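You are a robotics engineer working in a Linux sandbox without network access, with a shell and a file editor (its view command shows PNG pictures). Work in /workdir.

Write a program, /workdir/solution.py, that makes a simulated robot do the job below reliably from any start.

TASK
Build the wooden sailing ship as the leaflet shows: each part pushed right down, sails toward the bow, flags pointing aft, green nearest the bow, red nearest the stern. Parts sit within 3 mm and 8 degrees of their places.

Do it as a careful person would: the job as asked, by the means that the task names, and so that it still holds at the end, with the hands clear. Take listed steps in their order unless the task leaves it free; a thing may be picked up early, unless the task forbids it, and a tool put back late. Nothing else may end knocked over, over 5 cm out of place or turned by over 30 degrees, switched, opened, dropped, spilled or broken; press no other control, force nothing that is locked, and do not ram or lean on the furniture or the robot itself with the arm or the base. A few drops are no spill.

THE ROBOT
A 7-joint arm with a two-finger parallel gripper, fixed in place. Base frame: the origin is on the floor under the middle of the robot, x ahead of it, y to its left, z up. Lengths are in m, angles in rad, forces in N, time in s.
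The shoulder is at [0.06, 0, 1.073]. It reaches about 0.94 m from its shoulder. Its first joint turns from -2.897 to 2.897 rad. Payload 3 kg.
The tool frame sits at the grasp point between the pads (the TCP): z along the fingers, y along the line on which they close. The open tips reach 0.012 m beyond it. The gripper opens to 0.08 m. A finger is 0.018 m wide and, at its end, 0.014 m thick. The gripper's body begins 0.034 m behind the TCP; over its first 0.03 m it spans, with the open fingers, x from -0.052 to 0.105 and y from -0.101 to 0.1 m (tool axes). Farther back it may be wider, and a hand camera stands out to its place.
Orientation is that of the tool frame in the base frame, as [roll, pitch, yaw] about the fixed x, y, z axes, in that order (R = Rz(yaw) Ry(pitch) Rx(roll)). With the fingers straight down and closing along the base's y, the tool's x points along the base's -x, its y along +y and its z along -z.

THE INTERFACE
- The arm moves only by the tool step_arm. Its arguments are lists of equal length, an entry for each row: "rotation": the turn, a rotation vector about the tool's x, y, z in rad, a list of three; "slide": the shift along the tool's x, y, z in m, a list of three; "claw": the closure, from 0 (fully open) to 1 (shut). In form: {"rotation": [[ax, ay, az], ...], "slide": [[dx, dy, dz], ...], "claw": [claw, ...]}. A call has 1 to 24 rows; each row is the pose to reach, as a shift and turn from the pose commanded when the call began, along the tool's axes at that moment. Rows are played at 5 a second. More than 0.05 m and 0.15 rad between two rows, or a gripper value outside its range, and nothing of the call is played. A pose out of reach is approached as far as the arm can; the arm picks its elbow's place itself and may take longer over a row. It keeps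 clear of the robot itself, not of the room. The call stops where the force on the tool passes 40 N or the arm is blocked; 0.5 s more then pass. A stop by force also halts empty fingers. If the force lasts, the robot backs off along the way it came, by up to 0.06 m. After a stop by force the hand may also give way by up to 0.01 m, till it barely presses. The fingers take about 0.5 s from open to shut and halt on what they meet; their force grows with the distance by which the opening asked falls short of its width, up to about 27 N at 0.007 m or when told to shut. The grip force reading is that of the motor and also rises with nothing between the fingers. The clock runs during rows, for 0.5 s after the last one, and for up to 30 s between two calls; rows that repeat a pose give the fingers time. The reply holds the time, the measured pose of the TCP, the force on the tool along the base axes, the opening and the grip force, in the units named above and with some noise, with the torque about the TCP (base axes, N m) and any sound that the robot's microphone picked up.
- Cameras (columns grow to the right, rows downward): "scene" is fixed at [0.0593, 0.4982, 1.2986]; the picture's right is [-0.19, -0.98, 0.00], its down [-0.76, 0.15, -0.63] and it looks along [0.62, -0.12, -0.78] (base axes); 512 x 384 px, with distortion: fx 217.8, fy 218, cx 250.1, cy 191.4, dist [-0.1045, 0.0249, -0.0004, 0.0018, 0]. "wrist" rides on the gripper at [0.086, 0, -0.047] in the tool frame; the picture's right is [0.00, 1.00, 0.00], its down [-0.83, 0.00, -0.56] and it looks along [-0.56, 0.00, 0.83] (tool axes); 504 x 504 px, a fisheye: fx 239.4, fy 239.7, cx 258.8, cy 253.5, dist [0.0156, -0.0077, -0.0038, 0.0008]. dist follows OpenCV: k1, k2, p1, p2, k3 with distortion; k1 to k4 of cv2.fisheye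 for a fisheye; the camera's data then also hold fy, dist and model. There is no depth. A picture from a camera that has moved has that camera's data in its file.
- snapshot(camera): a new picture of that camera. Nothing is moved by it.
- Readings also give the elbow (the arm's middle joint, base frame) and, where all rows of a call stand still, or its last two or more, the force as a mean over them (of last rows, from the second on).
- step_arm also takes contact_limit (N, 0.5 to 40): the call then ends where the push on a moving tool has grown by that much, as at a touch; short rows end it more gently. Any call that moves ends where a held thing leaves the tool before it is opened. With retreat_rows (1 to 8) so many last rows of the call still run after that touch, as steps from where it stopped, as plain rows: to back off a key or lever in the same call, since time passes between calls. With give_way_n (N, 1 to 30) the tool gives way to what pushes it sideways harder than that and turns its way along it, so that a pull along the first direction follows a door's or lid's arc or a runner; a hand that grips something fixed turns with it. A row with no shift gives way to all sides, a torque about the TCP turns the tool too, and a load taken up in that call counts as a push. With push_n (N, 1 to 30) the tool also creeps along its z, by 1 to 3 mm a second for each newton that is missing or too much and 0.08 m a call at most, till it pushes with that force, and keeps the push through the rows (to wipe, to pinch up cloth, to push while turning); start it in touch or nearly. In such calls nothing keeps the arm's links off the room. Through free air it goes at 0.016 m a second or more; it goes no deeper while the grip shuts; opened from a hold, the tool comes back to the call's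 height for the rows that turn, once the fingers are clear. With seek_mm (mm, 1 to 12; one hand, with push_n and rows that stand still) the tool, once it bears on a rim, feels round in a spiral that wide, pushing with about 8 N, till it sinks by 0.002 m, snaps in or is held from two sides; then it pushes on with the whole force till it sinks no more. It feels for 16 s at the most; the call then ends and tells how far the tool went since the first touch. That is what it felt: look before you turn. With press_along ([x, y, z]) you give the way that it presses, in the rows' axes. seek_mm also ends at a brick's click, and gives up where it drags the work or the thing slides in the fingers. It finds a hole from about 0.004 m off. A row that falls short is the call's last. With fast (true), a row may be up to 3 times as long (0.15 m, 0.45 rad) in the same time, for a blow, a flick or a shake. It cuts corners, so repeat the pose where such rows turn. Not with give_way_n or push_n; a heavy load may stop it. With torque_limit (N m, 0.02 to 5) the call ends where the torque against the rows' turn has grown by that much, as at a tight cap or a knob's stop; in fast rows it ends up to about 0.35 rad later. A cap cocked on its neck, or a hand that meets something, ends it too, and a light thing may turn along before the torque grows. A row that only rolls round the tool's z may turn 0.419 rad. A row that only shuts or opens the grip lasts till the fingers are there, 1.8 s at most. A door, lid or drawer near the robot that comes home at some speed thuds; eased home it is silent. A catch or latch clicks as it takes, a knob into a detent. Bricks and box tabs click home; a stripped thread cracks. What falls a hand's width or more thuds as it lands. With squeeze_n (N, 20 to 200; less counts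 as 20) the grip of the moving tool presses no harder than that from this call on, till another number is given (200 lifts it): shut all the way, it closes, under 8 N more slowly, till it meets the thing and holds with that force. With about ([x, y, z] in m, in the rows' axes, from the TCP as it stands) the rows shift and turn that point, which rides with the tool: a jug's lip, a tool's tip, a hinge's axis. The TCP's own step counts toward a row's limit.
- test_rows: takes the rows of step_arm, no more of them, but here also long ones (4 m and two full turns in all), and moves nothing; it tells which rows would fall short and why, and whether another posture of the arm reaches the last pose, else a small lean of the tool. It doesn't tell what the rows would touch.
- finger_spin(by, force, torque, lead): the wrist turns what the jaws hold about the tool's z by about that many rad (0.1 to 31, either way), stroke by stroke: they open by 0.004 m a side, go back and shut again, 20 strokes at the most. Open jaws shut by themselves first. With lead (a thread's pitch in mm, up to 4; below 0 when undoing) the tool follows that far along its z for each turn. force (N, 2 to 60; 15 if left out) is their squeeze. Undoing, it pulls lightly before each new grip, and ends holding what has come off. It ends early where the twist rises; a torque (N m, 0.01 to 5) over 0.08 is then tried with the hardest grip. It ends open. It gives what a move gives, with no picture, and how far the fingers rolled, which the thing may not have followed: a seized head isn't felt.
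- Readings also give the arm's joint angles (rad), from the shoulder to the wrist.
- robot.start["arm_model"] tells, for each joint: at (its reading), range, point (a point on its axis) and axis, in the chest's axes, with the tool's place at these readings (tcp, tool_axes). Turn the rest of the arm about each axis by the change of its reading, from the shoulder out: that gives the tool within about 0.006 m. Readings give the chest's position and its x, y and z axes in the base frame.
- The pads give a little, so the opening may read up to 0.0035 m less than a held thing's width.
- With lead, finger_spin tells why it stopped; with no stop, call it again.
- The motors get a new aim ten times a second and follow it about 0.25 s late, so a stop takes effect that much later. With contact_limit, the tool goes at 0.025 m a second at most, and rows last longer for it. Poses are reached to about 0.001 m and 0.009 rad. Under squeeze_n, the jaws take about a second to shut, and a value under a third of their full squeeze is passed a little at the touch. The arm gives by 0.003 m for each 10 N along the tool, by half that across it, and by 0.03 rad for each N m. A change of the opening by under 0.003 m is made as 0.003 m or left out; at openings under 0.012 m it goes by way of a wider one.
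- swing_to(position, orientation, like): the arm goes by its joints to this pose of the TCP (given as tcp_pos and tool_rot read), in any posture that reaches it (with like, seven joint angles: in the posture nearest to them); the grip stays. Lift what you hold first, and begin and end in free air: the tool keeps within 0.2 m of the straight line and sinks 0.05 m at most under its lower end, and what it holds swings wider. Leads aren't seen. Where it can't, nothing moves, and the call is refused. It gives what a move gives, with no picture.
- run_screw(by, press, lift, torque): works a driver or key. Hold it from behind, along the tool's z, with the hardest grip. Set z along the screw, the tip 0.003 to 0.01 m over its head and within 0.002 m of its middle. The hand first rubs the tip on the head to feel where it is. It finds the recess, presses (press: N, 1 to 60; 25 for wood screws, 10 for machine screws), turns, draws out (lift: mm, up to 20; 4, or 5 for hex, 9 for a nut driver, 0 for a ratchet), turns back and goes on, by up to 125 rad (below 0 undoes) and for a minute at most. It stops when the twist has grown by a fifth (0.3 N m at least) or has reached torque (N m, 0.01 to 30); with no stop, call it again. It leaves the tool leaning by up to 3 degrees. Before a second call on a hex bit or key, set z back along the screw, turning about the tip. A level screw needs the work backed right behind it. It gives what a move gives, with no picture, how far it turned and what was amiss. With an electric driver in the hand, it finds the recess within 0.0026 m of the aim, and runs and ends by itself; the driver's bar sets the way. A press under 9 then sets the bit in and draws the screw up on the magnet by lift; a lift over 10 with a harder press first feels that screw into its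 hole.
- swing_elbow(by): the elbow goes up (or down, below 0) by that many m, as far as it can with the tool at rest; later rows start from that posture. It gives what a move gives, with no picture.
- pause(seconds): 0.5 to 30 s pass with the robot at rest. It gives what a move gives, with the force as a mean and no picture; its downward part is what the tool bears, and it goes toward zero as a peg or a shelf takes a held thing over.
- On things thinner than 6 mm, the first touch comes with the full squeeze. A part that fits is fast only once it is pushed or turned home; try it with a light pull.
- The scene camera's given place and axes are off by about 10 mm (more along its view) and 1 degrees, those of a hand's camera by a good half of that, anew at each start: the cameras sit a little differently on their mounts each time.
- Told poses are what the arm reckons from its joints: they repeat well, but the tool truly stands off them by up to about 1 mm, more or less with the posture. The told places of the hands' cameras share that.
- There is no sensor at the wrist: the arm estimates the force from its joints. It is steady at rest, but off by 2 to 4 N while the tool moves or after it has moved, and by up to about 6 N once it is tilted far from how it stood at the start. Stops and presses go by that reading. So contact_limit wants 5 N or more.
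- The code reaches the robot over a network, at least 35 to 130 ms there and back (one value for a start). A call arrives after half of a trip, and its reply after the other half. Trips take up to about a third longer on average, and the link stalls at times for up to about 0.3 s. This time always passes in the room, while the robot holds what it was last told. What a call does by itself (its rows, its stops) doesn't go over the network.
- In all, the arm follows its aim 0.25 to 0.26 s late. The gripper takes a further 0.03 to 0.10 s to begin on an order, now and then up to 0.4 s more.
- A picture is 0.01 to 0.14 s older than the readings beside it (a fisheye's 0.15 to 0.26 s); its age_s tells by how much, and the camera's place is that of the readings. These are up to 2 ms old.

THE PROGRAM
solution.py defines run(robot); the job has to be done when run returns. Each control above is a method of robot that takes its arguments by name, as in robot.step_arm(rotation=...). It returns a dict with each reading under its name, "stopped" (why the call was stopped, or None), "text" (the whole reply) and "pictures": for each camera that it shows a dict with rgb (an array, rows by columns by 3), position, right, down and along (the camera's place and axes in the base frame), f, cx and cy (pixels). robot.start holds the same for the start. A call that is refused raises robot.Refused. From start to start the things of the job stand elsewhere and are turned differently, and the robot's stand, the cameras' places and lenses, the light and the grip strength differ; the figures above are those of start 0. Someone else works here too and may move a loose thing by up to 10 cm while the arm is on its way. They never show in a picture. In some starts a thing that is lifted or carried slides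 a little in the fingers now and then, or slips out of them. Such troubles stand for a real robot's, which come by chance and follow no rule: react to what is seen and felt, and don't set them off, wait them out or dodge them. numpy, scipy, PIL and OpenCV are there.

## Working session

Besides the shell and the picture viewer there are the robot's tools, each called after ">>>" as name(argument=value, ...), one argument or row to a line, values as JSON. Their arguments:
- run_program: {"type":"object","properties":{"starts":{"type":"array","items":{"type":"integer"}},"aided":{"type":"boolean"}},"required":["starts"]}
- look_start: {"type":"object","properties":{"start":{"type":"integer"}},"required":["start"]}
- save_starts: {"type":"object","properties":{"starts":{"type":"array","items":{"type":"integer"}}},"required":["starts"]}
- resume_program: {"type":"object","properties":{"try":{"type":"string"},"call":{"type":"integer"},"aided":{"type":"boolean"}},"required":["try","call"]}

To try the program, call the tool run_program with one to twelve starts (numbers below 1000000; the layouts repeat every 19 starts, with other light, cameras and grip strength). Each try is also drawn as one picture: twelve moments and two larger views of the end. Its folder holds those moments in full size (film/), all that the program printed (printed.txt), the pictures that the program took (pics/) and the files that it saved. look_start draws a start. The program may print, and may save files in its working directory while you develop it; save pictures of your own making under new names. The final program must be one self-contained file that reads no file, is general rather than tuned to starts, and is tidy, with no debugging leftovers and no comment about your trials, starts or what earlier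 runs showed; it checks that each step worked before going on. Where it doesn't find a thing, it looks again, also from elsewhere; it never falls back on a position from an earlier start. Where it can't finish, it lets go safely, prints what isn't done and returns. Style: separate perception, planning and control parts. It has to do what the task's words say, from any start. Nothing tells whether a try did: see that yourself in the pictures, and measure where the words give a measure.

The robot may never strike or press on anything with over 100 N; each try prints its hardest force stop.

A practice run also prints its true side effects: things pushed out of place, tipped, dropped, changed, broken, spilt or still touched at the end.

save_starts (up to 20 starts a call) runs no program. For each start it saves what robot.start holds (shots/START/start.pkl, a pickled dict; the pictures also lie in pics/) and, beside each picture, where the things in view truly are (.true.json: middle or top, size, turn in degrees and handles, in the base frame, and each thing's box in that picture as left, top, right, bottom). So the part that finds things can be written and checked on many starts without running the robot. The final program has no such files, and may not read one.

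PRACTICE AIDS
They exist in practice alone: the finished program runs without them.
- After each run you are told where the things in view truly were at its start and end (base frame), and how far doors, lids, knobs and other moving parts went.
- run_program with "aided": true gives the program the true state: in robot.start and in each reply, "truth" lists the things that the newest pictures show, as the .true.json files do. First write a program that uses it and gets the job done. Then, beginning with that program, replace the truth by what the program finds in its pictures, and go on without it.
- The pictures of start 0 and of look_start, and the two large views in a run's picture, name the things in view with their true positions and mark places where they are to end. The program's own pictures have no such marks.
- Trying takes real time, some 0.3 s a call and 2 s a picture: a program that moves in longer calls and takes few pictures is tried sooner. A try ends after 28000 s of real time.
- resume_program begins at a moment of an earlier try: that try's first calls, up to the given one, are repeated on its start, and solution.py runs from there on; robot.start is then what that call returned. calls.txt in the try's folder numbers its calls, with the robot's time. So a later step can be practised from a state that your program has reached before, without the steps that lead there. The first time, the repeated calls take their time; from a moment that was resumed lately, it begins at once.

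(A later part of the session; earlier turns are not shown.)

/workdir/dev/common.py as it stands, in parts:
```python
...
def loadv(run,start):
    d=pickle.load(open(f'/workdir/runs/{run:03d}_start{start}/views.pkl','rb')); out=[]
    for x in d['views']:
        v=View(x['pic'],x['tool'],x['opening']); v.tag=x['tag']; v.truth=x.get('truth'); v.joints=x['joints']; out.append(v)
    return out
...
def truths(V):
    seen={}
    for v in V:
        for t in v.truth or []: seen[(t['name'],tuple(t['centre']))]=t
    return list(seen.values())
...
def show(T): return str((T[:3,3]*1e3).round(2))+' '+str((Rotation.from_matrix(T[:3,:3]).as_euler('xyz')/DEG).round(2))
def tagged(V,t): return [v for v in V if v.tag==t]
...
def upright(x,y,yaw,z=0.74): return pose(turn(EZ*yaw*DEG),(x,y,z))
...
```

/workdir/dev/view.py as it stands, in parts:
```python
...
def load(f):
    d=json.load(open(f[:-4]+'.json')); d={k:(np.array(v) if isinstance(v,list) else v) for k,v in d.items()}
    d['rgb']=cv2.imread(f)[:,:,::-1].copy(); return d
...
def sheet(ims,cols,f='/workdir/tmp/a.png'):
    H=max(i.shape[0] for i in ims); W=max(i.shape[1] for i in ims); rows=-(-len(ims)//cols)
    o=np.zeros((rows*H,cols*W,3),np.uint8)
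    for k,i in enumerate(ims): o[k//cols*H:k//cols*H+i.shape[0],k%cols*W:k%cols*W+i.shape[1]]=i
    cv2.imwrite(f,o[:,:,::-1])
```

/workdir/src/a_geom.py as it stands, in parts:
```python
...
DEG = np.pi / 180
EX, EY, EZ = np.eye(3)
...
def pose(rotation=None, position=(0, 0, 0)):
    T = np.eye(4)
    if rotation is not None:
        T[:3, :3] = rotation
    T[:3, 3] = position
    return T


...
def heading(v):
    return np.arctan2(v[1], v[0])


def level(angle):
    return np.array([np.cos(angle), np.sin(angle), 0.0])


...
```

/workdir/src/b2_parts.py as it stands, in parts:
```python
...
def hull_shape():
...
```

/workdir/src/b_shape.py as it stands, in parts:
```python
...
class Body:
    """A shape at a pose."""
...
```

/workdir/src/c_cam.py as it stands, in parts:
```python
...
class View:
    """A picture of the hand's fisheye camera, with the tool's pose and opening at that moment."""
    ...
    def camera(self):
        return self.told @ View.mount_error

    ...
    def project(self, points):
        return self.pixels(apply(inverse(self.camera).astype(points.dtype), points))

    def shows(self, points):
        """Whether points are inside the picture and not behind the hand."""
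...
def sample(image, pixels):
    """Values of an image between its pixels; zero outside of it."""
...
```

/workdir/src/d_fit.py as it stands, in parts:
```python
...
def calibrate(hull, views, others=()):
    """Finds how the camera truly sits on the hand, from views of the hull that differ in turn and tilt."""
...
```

View /workdir/tmp/a.png

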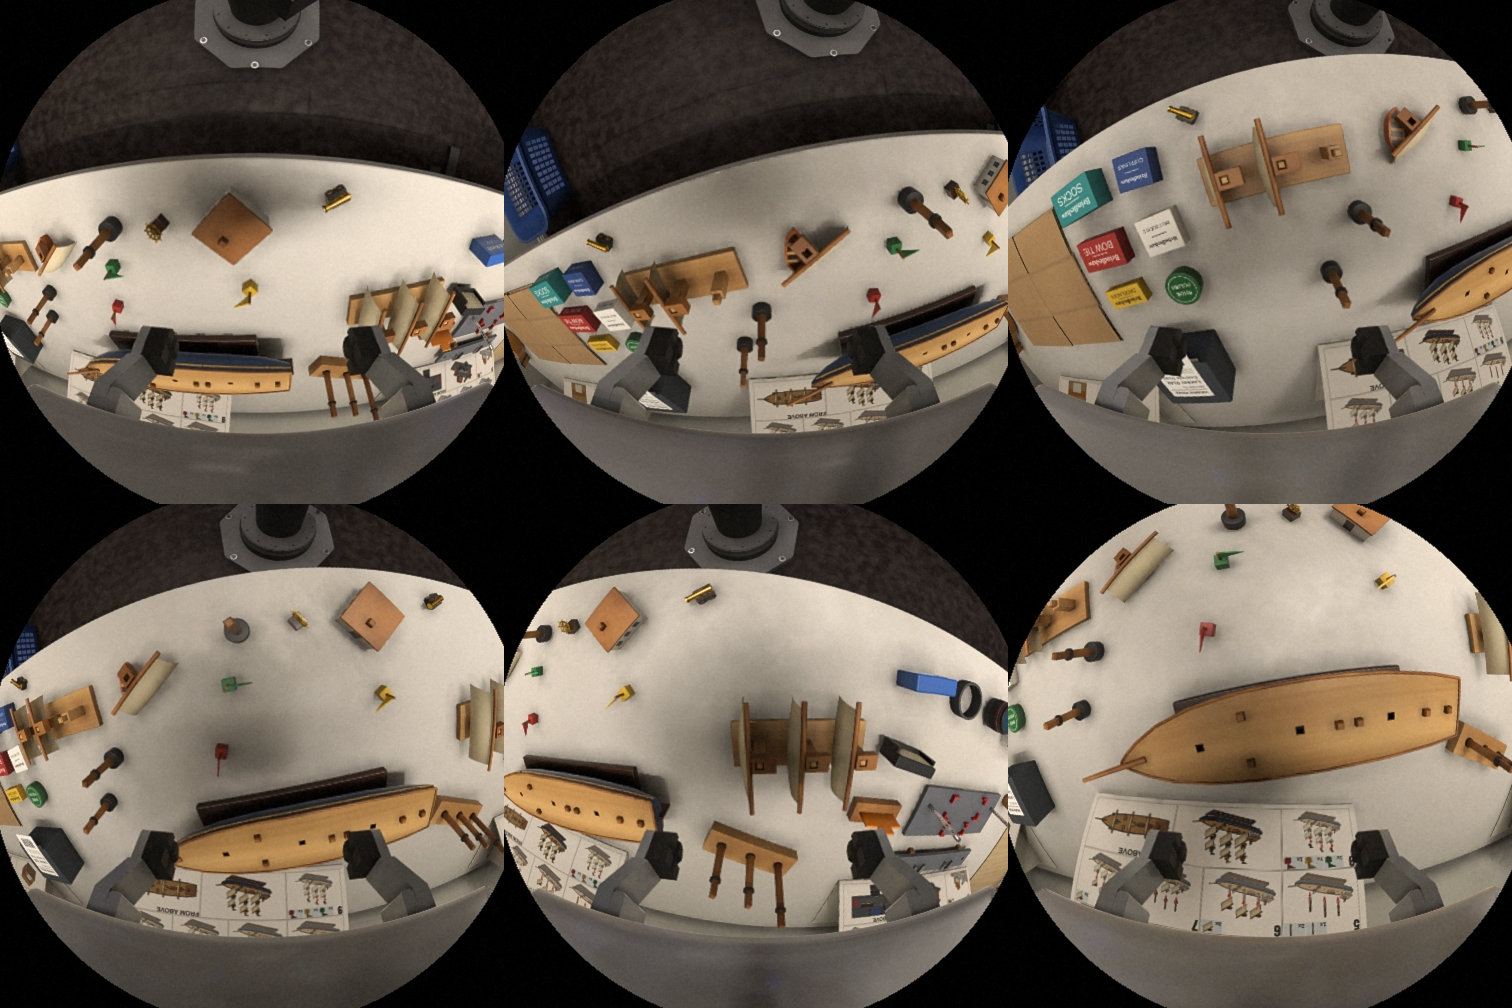

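View /workdir/start0/pics/000_scene.png

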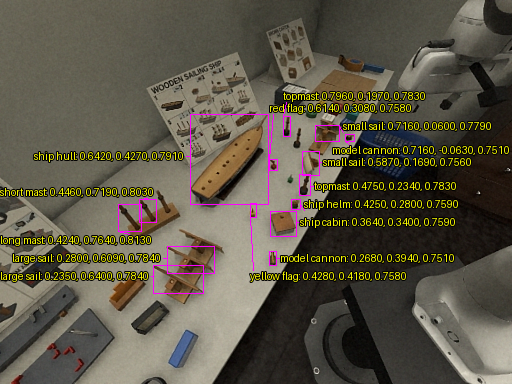

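>>> run_program(
  starts=[30,31,32,33,34,35,36,37],
  aided=true,
)

```text
start 30: the program ran to its end; ended at 71 s after 64 calls; force stops 0; side effects: none; picture: runs/012_start30/film.png
truly, at the start (base frame, m): ship hull middle [0.547, 0.452, 0.791], turned 134.0 degrees; ship cabin middle [0.284, 0.449, 0.759], turned -112.0 degrees; ship helm middle [0.428, 0.237, 0.759], turned 51.0 degrees; lifeboat middle [0.45, 0.361, 0.748], turned 149.0 degrees; model cannon middle [0.433, 0.178, 0.751], turned -52.0 degrees; model cannon middle [0.733, 0.278, 0.751], turned -83.0 degrees; short mast middle [0.245, 0.713, 0.803], turned -76.0 degrees; large sail middle [0.088, 0.643, 0.784], turned -49.0 degrees; topmast middle [0.735, 0.18, 0.783], turned -162.0 degrees; small sail middle [0.533, 0.214, 0.748], turned 108.0 degrees; red flag middle [0.512, 0.333, 0.758], turned -40.0 degrees; long mast middle [0.232, 0.761, 0.813], turned -76.0 degrees; large sail middle [0.124, 0.602, 0.784], turned -49.0 degrees; topmast middle [0.481, 0.088, 0.783], turned 125.0 degrees; small sail middle [0.633, 0.096, 0.779], turned -46.0 degrees; yellow flag middle [0.227, 0.384, 0.758], turned 93.0 degrees
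truly, at the end (base frame, m): ship hull middle [0.547, 0.452, 0.791], turned 134.0 degrees; ship cabin middle [0.284, 0.449, 0.759], turned -112.0 degrees; ship helm middle [0.428, 0.237, 0.759], turned 51.0 degrees; lifeboat middle [0.45, 0.361, 0.748], turned 149.0 degrees; model cannon middle [0.433, 0.178, 0.751], turned -52.0 degrees; model cannon middle [0.733, 0.278, 0.751], turned -83.0 degrees; short mast middle [0.245, 0.713, 0.803], turned -76.0 degrees; large sail middle [0.088, 0.643, 0.784], turned -49.0 degrees; topmast middle [0.735, 0.18, 0.783], turned -162.0 degrees; small sail middle [0.533, 0.214, 0.748], turned 108.0 degrees; red flag middle [0.512, 0.333, 0.758], turned -40.0 degrees; long mast middle [0.232, 0.761, 0.813], turned -76.0 degrees; large sail middle [0.124, 0.602, 0.784], turned -49.0 degrees; topmast middle [0.481, 0.088, 0.783], turned 125.0 degrees; small sail middle [0.633, 0.096, 0.779], turned -46.0 degrees; short mast middle [0.257, 0.664, 0.803], turned -76.0 degrees
edge 44.0 0.37500000000000017
hull -0.05483653888800115 0.3324644542327088

start 31: the program ran to its end; ended at 67 s after 60 calls; force stops 0; side effects: none; picture: runs/012_start31/film.png
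truly, at the start (base frame, m): ship hull middle [0.52, 0.542, 0.791], turned -51.0 degrees; ship cabin middle [0.312, 0.493, 0.759], turned 47.0 degrees; ship helm middle [0.22, 0.476, 0.759], turned 28.0 degrees; lifeboat middle [0.241, 0.652, 0.748], turned 175.0 degrees; model cannon middle [0.501, 0.157, 0.751], turned -49.0 degrees; model cannon middle [0.493, 0.424, 0.751], turned -180.0 degrees; short mast middle [0.312, 0.791, 0.803], turned -33.0 degrees; large sail middle [0.109, 0.762, 0.766], turned 151.0 degrees; topmast middle [0.712, 0.357, 0.783], turned 4.0 degrees; small sail middle [0.488, 0.247, 0.748], turned 107.0 degrees; red flag middle [0.411, 0.471, 0.758], turned -135.0 degrees; long mast middle [0.27, 0.819, 0.813], turned -33.0 degrees; large sail middle [0.156, 0.63, 0.784], turned -35.0 degrees; topmast middle [0.561, 0.094, 0.783], turned -135.0 degrees; small sail middle [0.614, 0.171, 0.779], turned -45.0 degrees; yellow flag middle [0.286, 0.427, 0.758], turned -164.0 degrees
truly, at the end (base frame, m): ship hull middle [0.52, 0.542, 0.791], turned -51.0 degrees; ship cabin middle [0.312, 0.493, 0.759], turned 47.0 degrees; ship helm middle [0.22, 0.476, 0.759], turned 28.0 degrees; lifeboat middle [0.241, 0.652, 0.748], turned 175.0 degrees; model cannon middle [0.501, 0.157, 0.751], turned -49.0 degrees; model cannon middle [0.493, 0.424, 0.751], turned -180.0 degrees; short mast middle [0.312, 0.791, 0.803], turned -33.0 degrees; large sail middle [0.109, 0.762, 0.766], turned 151.0 degrees; topmast middle [0.712, 0.357, 0.783], turned 4.0 degrees; small sail middle [0.488, 0.247, 0.748], turned 107.0 degrees; red flag middle [0.411, 0.471, 0.758], turned -135.0 degrees; long mast middle [0.27, 0.819, 0.813], turned -33.0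 degrees; large sail middle [0.156, 0.63, 0.784], turned -35.0 degrees; topmast middle [0.561, 0.094, 0.783], turned -135.0 degrees; small sail middle [0.614, 0.171, 0.779], turned -45.0 degrees; yellow flag middle [0.286, 0.427, 0.758], turned -164.0 degrees
edge 44.0 0.4300000000000002
hull 0.028659819144870393 0.32056153296487494
no ik
no ik

start 32: the program ran to its end; ended at 70 s after 64 calls; force stops 0; side effects: none; picture: runs/012_start32/film.png
truly, at the start (base frame, m): ship hull middle [0.515, 0.455, 0.791], turned 134.0 degrees; ship cabin middle [0.198, 0.437, 0.759], turned 92.0 degrees; ship helm middle [0.382, 0.17, 0.759], turned -39.0 degrees; lifeboat middle [0.187, 0.338, 0.748], turned 124.0 degrees; model cannon middle [0.421, 0.098, 0.751], turned -84.0 degrees; model cannon middle [0.313, 0.357, 0.751], turned -68.0 degrees; short mast middle [0.181, 0.671, 0.803], turned -56.0 degrees; large sail middle [0.053, 0.619, 0.784], turned -41.0 degrees; topmast middle [0.616, 0.224, 0.783], turned -50.0 degrees; small sail middle [0.487, 0.198, 0.748], turned 63.0 degrees; red flag middle [0.375, 0.347, 0.758], turned -90.0 degrees; long mast middle [0.153, 0.712, 0.813], turned -56.0 degrees; large sail middle [0.095, 0.583, 0.784], turned -41.0 degrees; topmast middle [0.519, 0.313, 0.783], turned 106.0 degrees; small sail middle [0.545, 0.105, 0.779], turned -44.0 degrees; yellow flag middle [0.249, 0.36, 0.758], turned -161.0 degrees
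truly, at the end (base frame, m): ship hull middle [0.515, 0.455, 0.791], turned 134.0 degrees; ship cabin middle [0.198, 0.437, 0.759], turned 92.0 degrees; ship helm middle [0.382, 0.17, 0.759], turned -39.0 degrees; lifeboat middle [0.187, 0.338, 0.748], turned 124.0 degrees; model cannon middle [0.421, 0.098, 0.751], turned -84.0 degrees; model cannon middle [0.313, 0.357, 0.751], turned -68.0 degrees; short mast middle [0.181, 0.671, 0.803], turned -56.0 degrees; large sail middle [0.053, 0.619, 0.784], turned -41.0 degrees; topmast middle [0.616, 0.224, 0.783], turned -50.0 degrees; small sail middle [0.487, 0.198, 0.748], turned 63.0 degrees; red flag middle [0.375, 0.347, 0.758], turned -90.0 degrees; long mast middle [0.153, 0.712, 0.813], turned -56.0 degrees; large sail middle [0.095, 0.583, 0.784], turned -41.0 degrees; topmast middle [0.519, 0.313, 0.783], turned 106.0 degrees; small sail middle [0.545, 0.105, 0.779], turned -44.0 degrees; yellow flag middle [0.249, 0.36, 0.758], turned -161.0 degrees
edge 45.0 0.3250000000000001
hull -0.04242640687119278 0.36089357775095093

start 33: the program ran to its end; ended at 70 s after 62 calls; force stops 0; side effects: none; picture: runs/012_start33/film.png
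truly, at the start (base frame, m): ship hull middle [0.534, 0.527, 0.791], turned -45.0 degrees; ship cabin middle [0.276, 0.559, 0.759], turned -45.0 degrees; ship helm middle [0.566, 0.616, 0.759], turned 163.0 degrees; lifeboat middle [0.521, 0.288, 0.748], turned -148.0 degrees; model cannon middle [0.341, 0.695, 0.751], turned -143.0 degrees; model cannon middle [0.325, 0.445, 0.751], turned 163.0 degrees; short mast middle [0.407, 0.798, 0.803], turned -33.0 degrees; large sail middle [0.214, 0.769, 0.747], turned 33.0 degrees; topmast middle [0.802, 0.225, 0.783], turned 6.0 degrees; small sail middle [0.562, 0.233, 0.754], turned 160.0 degrees; red flag middle [0.502, 0.403, 0.758], turned -39.0 degrees; long mast middle [0.365, 0.826, 0.813], turned -33.0 degrees; large sail middle [0.172, 0.643, 0.784], turned -43.0 degrees; topmast middle [0.712, 0.268, 0.783], turned 21.0 degrees; small sail middle [0.632, 0.165, 0.779], turned -43.0 degrees; yellow flag middle [0.362, 0.544, 0.758], turned -75.0 degrees
truly, at the end (base frame, m): ship hull middle [0.534, 0.527, 0.791], turned -45.0 degrees; ship cabin middle [0.276, 0.559, 0.759], turned -45.0 degrees; ship helm middle [0.566, 0.616, 0.759], turned 163.0 degrees; lifeboat middle [0.521, 0.288, 0.748], turned -148.0 degrees; model cannon middle [0.341, 0.695, 0.751], turned -143.0 degrees; model cannon middle [0.325, 0.445, 0.751], turned 163.0 degrees; short mast middle [0.407, 0.798, 0.803], turned -33.0 degrees; large sail middle [0.214, 0.769, 0.747], turned 33.0 degrees; topmast middle [0.802, 0.225, 0.783], turned 6.0 degrees; small sail middle [0.562, 0.233, 0.754], turned 160.0 degrees; red flag middle [0.502, 0.403, 0.758], turned -39.0 degrees; long mast middle [0.365, 0.826, 0.813], turned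 -33.0 degrees; large sail middle [0.172, 0.643, 0.784], turned -43.0 degrees; topmast middle [0.712, 0.268, 0.783], turned 21.0 degrees; small sail middle [0.632, 0.165, 0.779], turned -43.0 degrees; yellow flag middle [0.362, 0.544, 0.758], turned -75.0 degrees
edge 45.0 0.47500000000000026
hull -0.004949747468305785 0.2752402948389267
no ik

start 34: the program ran to its end; ended at 70 s after 64 calls; force stops 0; side effects: none; picture: runs/012_start34/film.png
truly, at the start (base frame, m): ship hull middle [0.453, 0.409, 0.791], turned -45.0 degrees; ship cabin middle [0.164, 0.444, 0.759], turned 102.0 degrees; ship helm middle [0.424, 0.257, 0.759], turned 114.0 degrees; lifeboat middle [0.245, 0.318, 0.748], turned -148.0 degrees; model cannon middle [0.476, 0.241, 0.751], turned 54.0 degrees; model cannon middle [0.676, 0.226, 0.751], turned -169.0 degrees; short mast middle [0.268, 0.671, 0.803], turned -72.0 degrees; large sail middle [0.132, 0.689, 0.766], turned -167.0 degrees; topmast middle [0.378, 0.303, 0.783], turned -143.0 degrees; small sail middle [0.365, 0.159, 0.761], turned 103.0 degrees; red flag middle [0.398, 0.353, 0.758], turned -50.0 degrees; long mast middle [0.253, 0.718, 0.813], turned -72.0 degrees; large sail middle [0.042, 0.531, 0.784], turned -27.0 degrees; topmast middle [0.616, 0.406, 0.783], turned -153.0 degrees; small sail middle [0.554, 0.086, 0.779], turned -33.0 degrees; yellow flag middle [0.237, 0.486, 0.758], turned -130.0 degrees
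truly, at the end (base frame, m): ship hull middle [0.453, 0.409, 0.791], turned -45.0 degrees; ship cabin middle [0.164, 0.444, 0.759], turned 102.0 degrees; ship helm middle [0.424, 0.257, 0.759], turned 114.0 degrees; lifeboat middle [0.245, 0.318, 0.748], turned -148.0 degrees; model cannon middle [0.476, 0.241, 0.751], turned 54.0 degrees; model cannon middle [0.676, 0.226, 0.751], turned -169.0 degrees; short mast middle [0.268, 0.671, 0.803], turned -72.0 degrees; large sail middle [0.132, 0.689, 0.766], turned -167.0 degrees; topmast middle [0.378, 0.303, 0.783], turned -143.0 degrees; small sail middle [0.365, 0.159, 0.761], turned 103.0 degrees; long mast middle [0.253, 0.718, 0.813], turned -72.0 degrees; large sail middle [0.042, 0.531, 0.784], turned -27.0 degrees; topmast middle [0.616, 0.406, 0.783], turned -153.0 degrees; small sail middle [0.554, 0.086, 0.779], turned -33.0 degrees; yellow flag middle [0.237, 0.486, 0.758], turned -130.0 degrees; short mast middle [0.284, 0.623, 0.803], turned -72.0 degrees
edge 45.0 0.3250000000000001
hull -0.031112698372208092 0.28452604538280385

start 35: the program ran to its end; ended at 68 s after 62 calls; force stops 0; side effects: none; picture: runs/012_start35/film.png
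truly, at the start (base frame, m): ship hull middle [0.628, 0.434, 0.791], turned -37.0 degrees; ship cabin middle [0.476, 0.689, 0.759], turned 78.0 degrees; ship helm middle [0.462, 0.243, 0.759], turned -53.0 degrees; lifeboat middle [0.431, 0.35, 0.748], turned 111.0 degrees; model cannon middle [0.349, 0.396, 0.751], turned -3.0 degrees; model cannon middle [0.317, 0.366, 0.751], turned -125.0 degrees; short mast middle [0.316, 0.698, 0.803], turned -35.0 degrees; large sail middle [0.137, 0.666, 0.784], turned -34.0 degrees; topmast middle [0.495, 0.305, 0.783], turned 49.0 degrees; small sail middle [0.629, 0.24, 0.761], turned -63.0 degrees; red flag middle [0.608, 0.305, 0.758], turned -57.0 degrees; long mast middle [0.275, 0.727, 0.813], turned -35.0 degrees; large sail middle [0.182, 0.635, 0.784], turned -34.0 degrees; topmast middle [0.832, 0.209, 0.783], turned 177.0 degrees; small sail middle [0.675, 0.154, 0.779], turned -63.0 degrees; yellow flag middle [0.426, 0.469, 0.758], turned 12.0 degrees
truly, at the end (base frame, m): ship hull middle [0.628, 0.434, 0.791], turned -37.0 degrees; ship cabin middle [0.476, 0.689, 0.759], turned 78.0 degrees; ship helm middle [0.462, 0.243, 0.759], turned -53.0 degrees; lifeboat middle [0.431, 0.35, 0.748], turned 111.0 degrees; model cannon middle [0.349, 0.396, 0.751], turned -3.0 degrees; model cannon middle [0.317, 0.366, 0.751], turned -125.0 degrees; short mast middle [0.316, 0.698, 0.803], turned -35.0 degrees; large sail middle [0.137, 0.666, 0.784], turned -34.0 degrees; topmast middle [0.495, 0.305, 0.783], turned 49.0 degrees; small sail middle [0.629, 0.24, 0.761], turned -63.0 degrees; red flag middle [0.608, 0.305, 0.758], turned -57.0 degrees; long mast middle [0.275, 0.727, 0.813], turned -35.0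 degrees; large sail middle [0.182, 0.635, 0.784], turned -34.0 degrees; topmast middle [0.832, 0.209, 0.783], turned 177.0 degrees; small sail middle [0.675, 0.154, 0.779], turned -63.0 degrees; yellow flag middle [0.426, 0.469, 0.758], turned 12.0 degrees
edge 45.0 0.4250000000000002
hull -0.13717871555019018 0.3259474016201133
no ik

start 36: the program ran to its end; ended at 72 s after 64 calls; force stops 0; side effects: none; picture: runs/012_start36/film.png
truly, at the start (base frame, m): ship hull middle [0.504, 0.514, 0.791], turned -44.0 degrees; ship cabin middle [0.232, 0.437, 0.759], turned 2.0 degrees; ship helm middle [0.485, 0.296, 0.759], turned -143.0 degrees; lifeboat middle [0.148, 0.534, 0.748], turned 33.0 degrees; model cannon middle [0.426, 0.389, 0.751], turned 21.0 degrees; model cannon middle [0.763, 0.378, 0.751], turned 154.0 degrees; short mast middle [0.291, 0.786, 0.803], turned -52.0 degrees; large sail middle [0.165, 0.71, 0.747], turned 127.0 degrees; topmast middle [0.671, 0.247, 0.783], turned 148.0 degrees; small sail middle [0.545, 0.312, 0.748], turned 47.0 degrees; red flag middle [0.389, 0.276, 0.758], turned 114.0 degrees; long mast middle [0.26, 0.825, 0.813], turned -52.0 degrees; large sail middle [0.188, 0.608, 0.784], turned -30.0 degrees; topmast middle [0.853, 0.367, 0.783], turned -136.0 degrees; small sail middle [0.517, 0.16, 0.761], turned 42.0 degrees; yellow flag middle [0.325, 0.412, 0.758], turned 156.0 degrees
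truly, at the end (base frame, m): ship hull middle [0.504, 0.514, 0.791], turned -44.0 degrees; ship cabin middle [0.232, 0.437, 0.759], turned 2.0 degrees; ship helm middle [0.485, 0.296, 0.759], turned -143.0 degrees; lifeboat middle [0.148, 0.534, 0.748], turned 33.0 degrees; model cannon middle [0.426, 0.389, 0.751], turned 21.0 degrees; model cannon middle [0.763, 0.378, 0.751], turned 154.0 degrees; short mast middle [0.291, 0.786, 0.803], turned -52.0 degrees; large sail middle [0.165, 0.71, 0.747], turned 127.0 degrees; topmast middle [0.671, 0.247, 0.783], turned 148.0 degrees; small sail middle [0.545, 0.312, 0.748], turned 47.0 degrees; red flag middle [0.389, 0.276, 0.758], turned 114.0 degrees; long mast middle [0.26, 0.825, 0.813], turned -52.0 degrees; large sail middle [0.188, 0.608, 0.784], turned -30.0 degrees; topmast middle [0.853, 0.367, 0.783], turned -136.0 degrees; small sail middle [0.517, 0.16, 0.761], turned 42.0 degrees; yellow flag middle [0.325, 0.412, 0.758], turned 156.0 degrees
edge 45.0 0.4250000000000002
hull 0.00707106781186555 0.2948347032479051

start 37: the program ran to its end; ended at 72 s after 64 calls; force stops 0; side effects: none; picture: runs/012_start37/film.png
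truly, at the start (base frame, m): ship hull middle [0.459, 0.535, 0.791], turned -50.0 degrees; ship cabin middle [0.227, 0.57, 0.759], turned 8.0 degrees; ship helm middle [0.16, 0.518, 0.759], turned -141.0 degrees; lifeboat middle [0.351, 0.364, 0.748], turned 50.0 degrees; model cannon middle [0.405, 0.248, 0.751], turned 82.0 degrees; model cannon middle [0.447, 0.369, 0.751], turned -123.0 degrees; short mast middle [0.226, 0.779, 0.803], turned -55.0 degrees; large sail middle [0.027, 0.712, 0.754], turned 139.0 degrees; topmast middle [0.791, 0.341, 0.783], turned -144.0 degrees; small sail middle [0.49, 0.272, 0.748], turned 87.0 degrees; red flag middle [0.427, 0.429, 0.758], turned 161.0 degrees; long mast middle [0.198, 0.82, 0.813], turned -55.0 degrees; large sail middle [0.1, 0.654, 0.784], turned -57.0 degrees; topmast middle [0.677, 0.317, 0.783], turned 61.0 degrees; small sail middle [0.595, 0.201, 0.779], turned -43.0 degrees; yellow flag middle [0.35, 0.496, 0.758], turned -47.0 degrees
truly, at the end (base frame, m): ship hull middle [0.459, 0.535, 0.791], turned -50.0 degrees; ship cabin middle [0.227, 0.57, 0.759], turned 8.0 degrees; ship helm middle [0.16, 0.518, 0.759], turned -141.0 degrees; lifeboat middle [0.351, 0.364, 0.748], turned 50.0 degrees; model cannon middle [0.447, 0.369, 0.751], turned -123.0 degrees; short mast middle [0.226, 0.779, 0.803], turned -55.0 degrees; large sail middle [0.027, 0.712, 0.754], turned 139.0 degrees; topmast middle [0.791, 0.341, 0.783], turned -144.0 degrees; small sail middle [0.49, 0.272, 0.748], turned 87.0 degrees; red flag middle [0.427, 0.429, 0.758], turned 161.0 degrees; long mast middle [0.198, 0.82, 0.813], turned -55.0 degrees; large sail middle [0.1, 0.654, 0.784], turned -57.0 degrees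; topmast middle [0.677, 0.317, 0.783], turned 61.0 degrees; small sail middle [0.595, 0.201, 0.779], turned -43.0 degrees; yellow flag middle [0.35, 0.496, 0.758], turned -47.0 degrees; short mast middle [0.255, 0.738, 0.803], turned -55.0 degrees
edge 45.0 0.4250000000000002
hull 0.05374011537017767 0.27786414049942804
```

```bash
cd /workdir
cat > dev/data.py <<'E'
from common import *
import os
RUN={3:(8,3),9:(8,9)}
for s in (19,20,21,23,24,25,26,27,29): RUN[s%19]=(11,s)
for s in range(30,38): RUN[s%19]=(12,s)
HULL=hull_shape()
def hull_truth(V):
    h=[t for t in truths(V) if t['name']=='ship hull'][0]
    return upright(*h['centre'][:2],h['yaw'])@pose(None,(-0.024,0,0))
def layout(k):
    V=loadv(*RUN[k]); f='/workdir/dev/sets.pkl'
    D=pickle.load(open(f,'rb')) if os.path.exists(f) else {}
    if k not in D:
        View.mount_error=np.eye(4); h=Body(HULL,hull_truth(V)); s=calibrate(h,tagged(V,'calib'))
        D[k]=(View.mount_error,h.pose,s); pickle.dump(D,open(f,'wb'))
    View.mount_error=D[k][0]
    return V,Body(HULL,D[k][1]),D[k][2]
E
cat > tmp/t1.py <<'E'
import sys; sys.path.insert(0,'dev')
from data import *
for k in range(19):
    V,h,s=layout(k); T=truths(V)
    print(k,round(s,2),show(View.mount_error),show(h.pose),len(T))
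    print('    ',[(t['name'][:7],t['tilt'],t['foot_top_z']) for t in T if t['tilt']>0])
E
python tmp/t1.py
```

```text
0 0.87 [-0.41 -0.91 -7.31] [-0.44 -0.08  0.28] [623.47 442.12 741.22] [ -0.05  -0.08 -40.87] 17
     [('small s', 20, [0.729, 0.783])]
1 0.86 [-4.48 -2.23 15.87] [-0.25  0.04 -0.55] [333.17 579.64 741.01] [-3.000e-02 -7.000e-02 -3.825e+01] 16
     [('large s', 163, [0.731, 0.812]), ('small s', 43, [0.718, 0.778])]
2 0.87 [ 0.79  0.83 -0.1 ] [-0.23  0.42 -0.38] [410.63 509.72 741.26] [ 2.000e-02 -4.000e-02 -4.489e+01] 16
     [('small s', 180, [0.74, 0.783])]
3 0.9 [-0.96 -0.88 -1.24] [-0.39 -0.07 -0.41] [647.58 178.93 739.95] [ -0.16  -0.13 -90.15] 16
     [('large s', 51, [0.715, 0.78]), ('small s', 43, [0.718, 0.778]), ('large s', 44, [0.718, 0.797])]
4 0.89 [ 0.07  2.06 -5.99] [ 0.26 -0.46 -0.3 ] [388.99 507.54 739.95] [ -0.35  -0.13 -38.08] 16
     [('small s', 43, [0.718, 0.778])]
5 0.88 [-1.94  0.   -2.5 ] [-0.16  0.16  0.82] [361.91 482.86 739.68] [ -0.29  -0.12 -44.88] 16
     [('small s', 43, [0.718, 0.778])]
6 0.88 [ 3.28 -3.93  0.19] [ 0.02  0.36 -0.61] [674.65 196.45 740.35] [-1.900e-01 -4.000e-02 -8.918e+01] 16
     []
7 0.87 [ -3.61  -1.18 -11.63] [ 0.07  0.03 -0.49] [516.19 474.04 741.42] [ -0.06  -0.2  -44.79] 16
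     [('small s', 27, [0.725, 0.782])]
8 0.91 [ 5.69  3.6  -7.71] [-0.06 -0.01  0.43] [383.97 490.37 741.19] [ 1.400e-01 -4.000e-02 -4.431e+01] 19
     [('small s', 43, [0.718, 0.778])]
9 0.88 [3.3  0.74 0.31] [ 0.13 -0.15 -0.01] [487.27 535.82 739.65] [-2.6000e-01 -1.4000e-01  1.4561e+02] 16
     [('large s', 90, [0.74, 0.781]), ('small s', 43, [0.718, 0.778]), ('small s', 43, [0.718, 0.778])]
10 0.89 [-2.71  0.26 -9.16] [-0.01  0.2   0.06] [480.49 508.5  740.61] [ -0.08  -0.09 -45.01] 17
     [('large s', 56, [0.713, 0.788]), ('small s', 43, [0.718, 0.778]), ('large s', 7, [0.752, 0.819]), ('small s', 43, [0.718, 0.778])]
11 0.87 [1.39 2.81 2.76] [-0.02  0.75 -0.56] [563.22 433.66 739.72] [-1.3000e-01 -2.0000e-02  1.3371e+02] 17
     [('small s', 43, [0.718, 0.778])]
12 0.85 [ 1.14 -2.41 -8.84] [ 0.09 -0.1  -0.26] [505.58 559.13 739.41] [ -0.47  -0.07 -51.51] 16
     [('large s', 180, [0.74, 0.793]), ('small s', 43, [0.718, 0.778])]
13 0.88 [3.27 0.41 9.59] [-0.09  0.85  0.06] [531.7  437.11 740.2 ] [-1.2000e-01  2.0000e-02  1.3428e+02] 16
     [('small s', 43, [0.718, 0.778])]
14 0.9 [-7.84  0.75  6.79] [ 0.26 -0.02  0.02] [516.21 544.78 739.96] [ 4.000e-02 -2.000e-02 -4.496e+01] 16
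     [('large s', 51, [0.715, 0.78]), ('small s', 27, [0.725, 0.782])]
15 0.87 [-0.36 -1.3   5.09] [-0.09  0.27  0.25] [435.39 426.56 740.34] [ -0.05  -0.06 -45.18] 16
     [('large s', 180, [0.74, 0.793]), ('small s', 180, [0.74, 0.783])]
16 0.84 [4.06 0.25 3.89] [0.04 0.18 0.17] [608.44 449.16 739.89] [-4.000e-02 -3.000e-02 -3.698e+01] 16
     [('small s', 90, [0.74, 0.781])]
17 0.9 [-1.54  0.28  5.4 ] [0.19 0.55 0.28] [486.71 530.76 740.46] [ 4.000e-02 -2.000e-02 -4.407e+01] 16
     [('large s', 51, [0.715, 0.78]), ('small s', 43, [0.718, 0.778]), ('small s', 180, [0.74, 0.783])]
18 0.87 [-0.47 -1.45 -2.54] [ 0.02  0.57 -0.01] [442.35 554.03 740.74] [ -0.26  -0.09 -49.79] 16
     [('large s', 37, [0.72, 0.787]), ('small s', 43, [0.718, 0.778])]
```

```bash
cd /workdir && cat >> dev/data.py <<'E'
def mosaic(V,h,w=1.15,d=0.62,res=0.0015,z=0.755):
    c=h.pose[:3,3]; ang=np.round(heading(c)/DEG/45)*45*DEG; n=level(ang); t=np.cross(n,EZ)
    a,b=np.meshgrid(np.arange(-w/2,w/2,res),np.arange(0.22,0.22-d,-res))
    P=(c*[1,1,0]+z*EZ+a[...,None]*t+b[...,None]*n).reshape(-1,3)
    best=np.full(len(P),9.); out=np.zeros((len(P),3),np.uint8)
    for v in V:
        dist=np.linalg.norm((P-v.camera[:3,3])[:,:2],axis=1); i=np.flatnonzero((dist<best)&(dist<0.4)); i=i[v.shows(P[i])]
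        out[i]=sample(v.rgb,v.project(P[i])); best[i]=dist[i]
    return out.reshape(*a.shape,3)
E
cat > tmp/t1.py <<'E'
import sys; sys.path.insert(0,'dev')
from data import *
ims=[]
for k in range(19):
    V,h,s=layout(k); im=mosaic(tagged(V,'survey'),h,res=0.0017).copy(); cv2.putText(im,str(k),(5,20),0,0.7,(255,0,0),2); ims.append(im)
vw.sheet(ims[:10],2,'tmp/a.png'); vw.sheet(ims[10:],2,'tmp/b.png')
E
time python tmp/t1.py
```

```text
real	0m26.178s
user	0m48.784s
sys	0m0.710s
```

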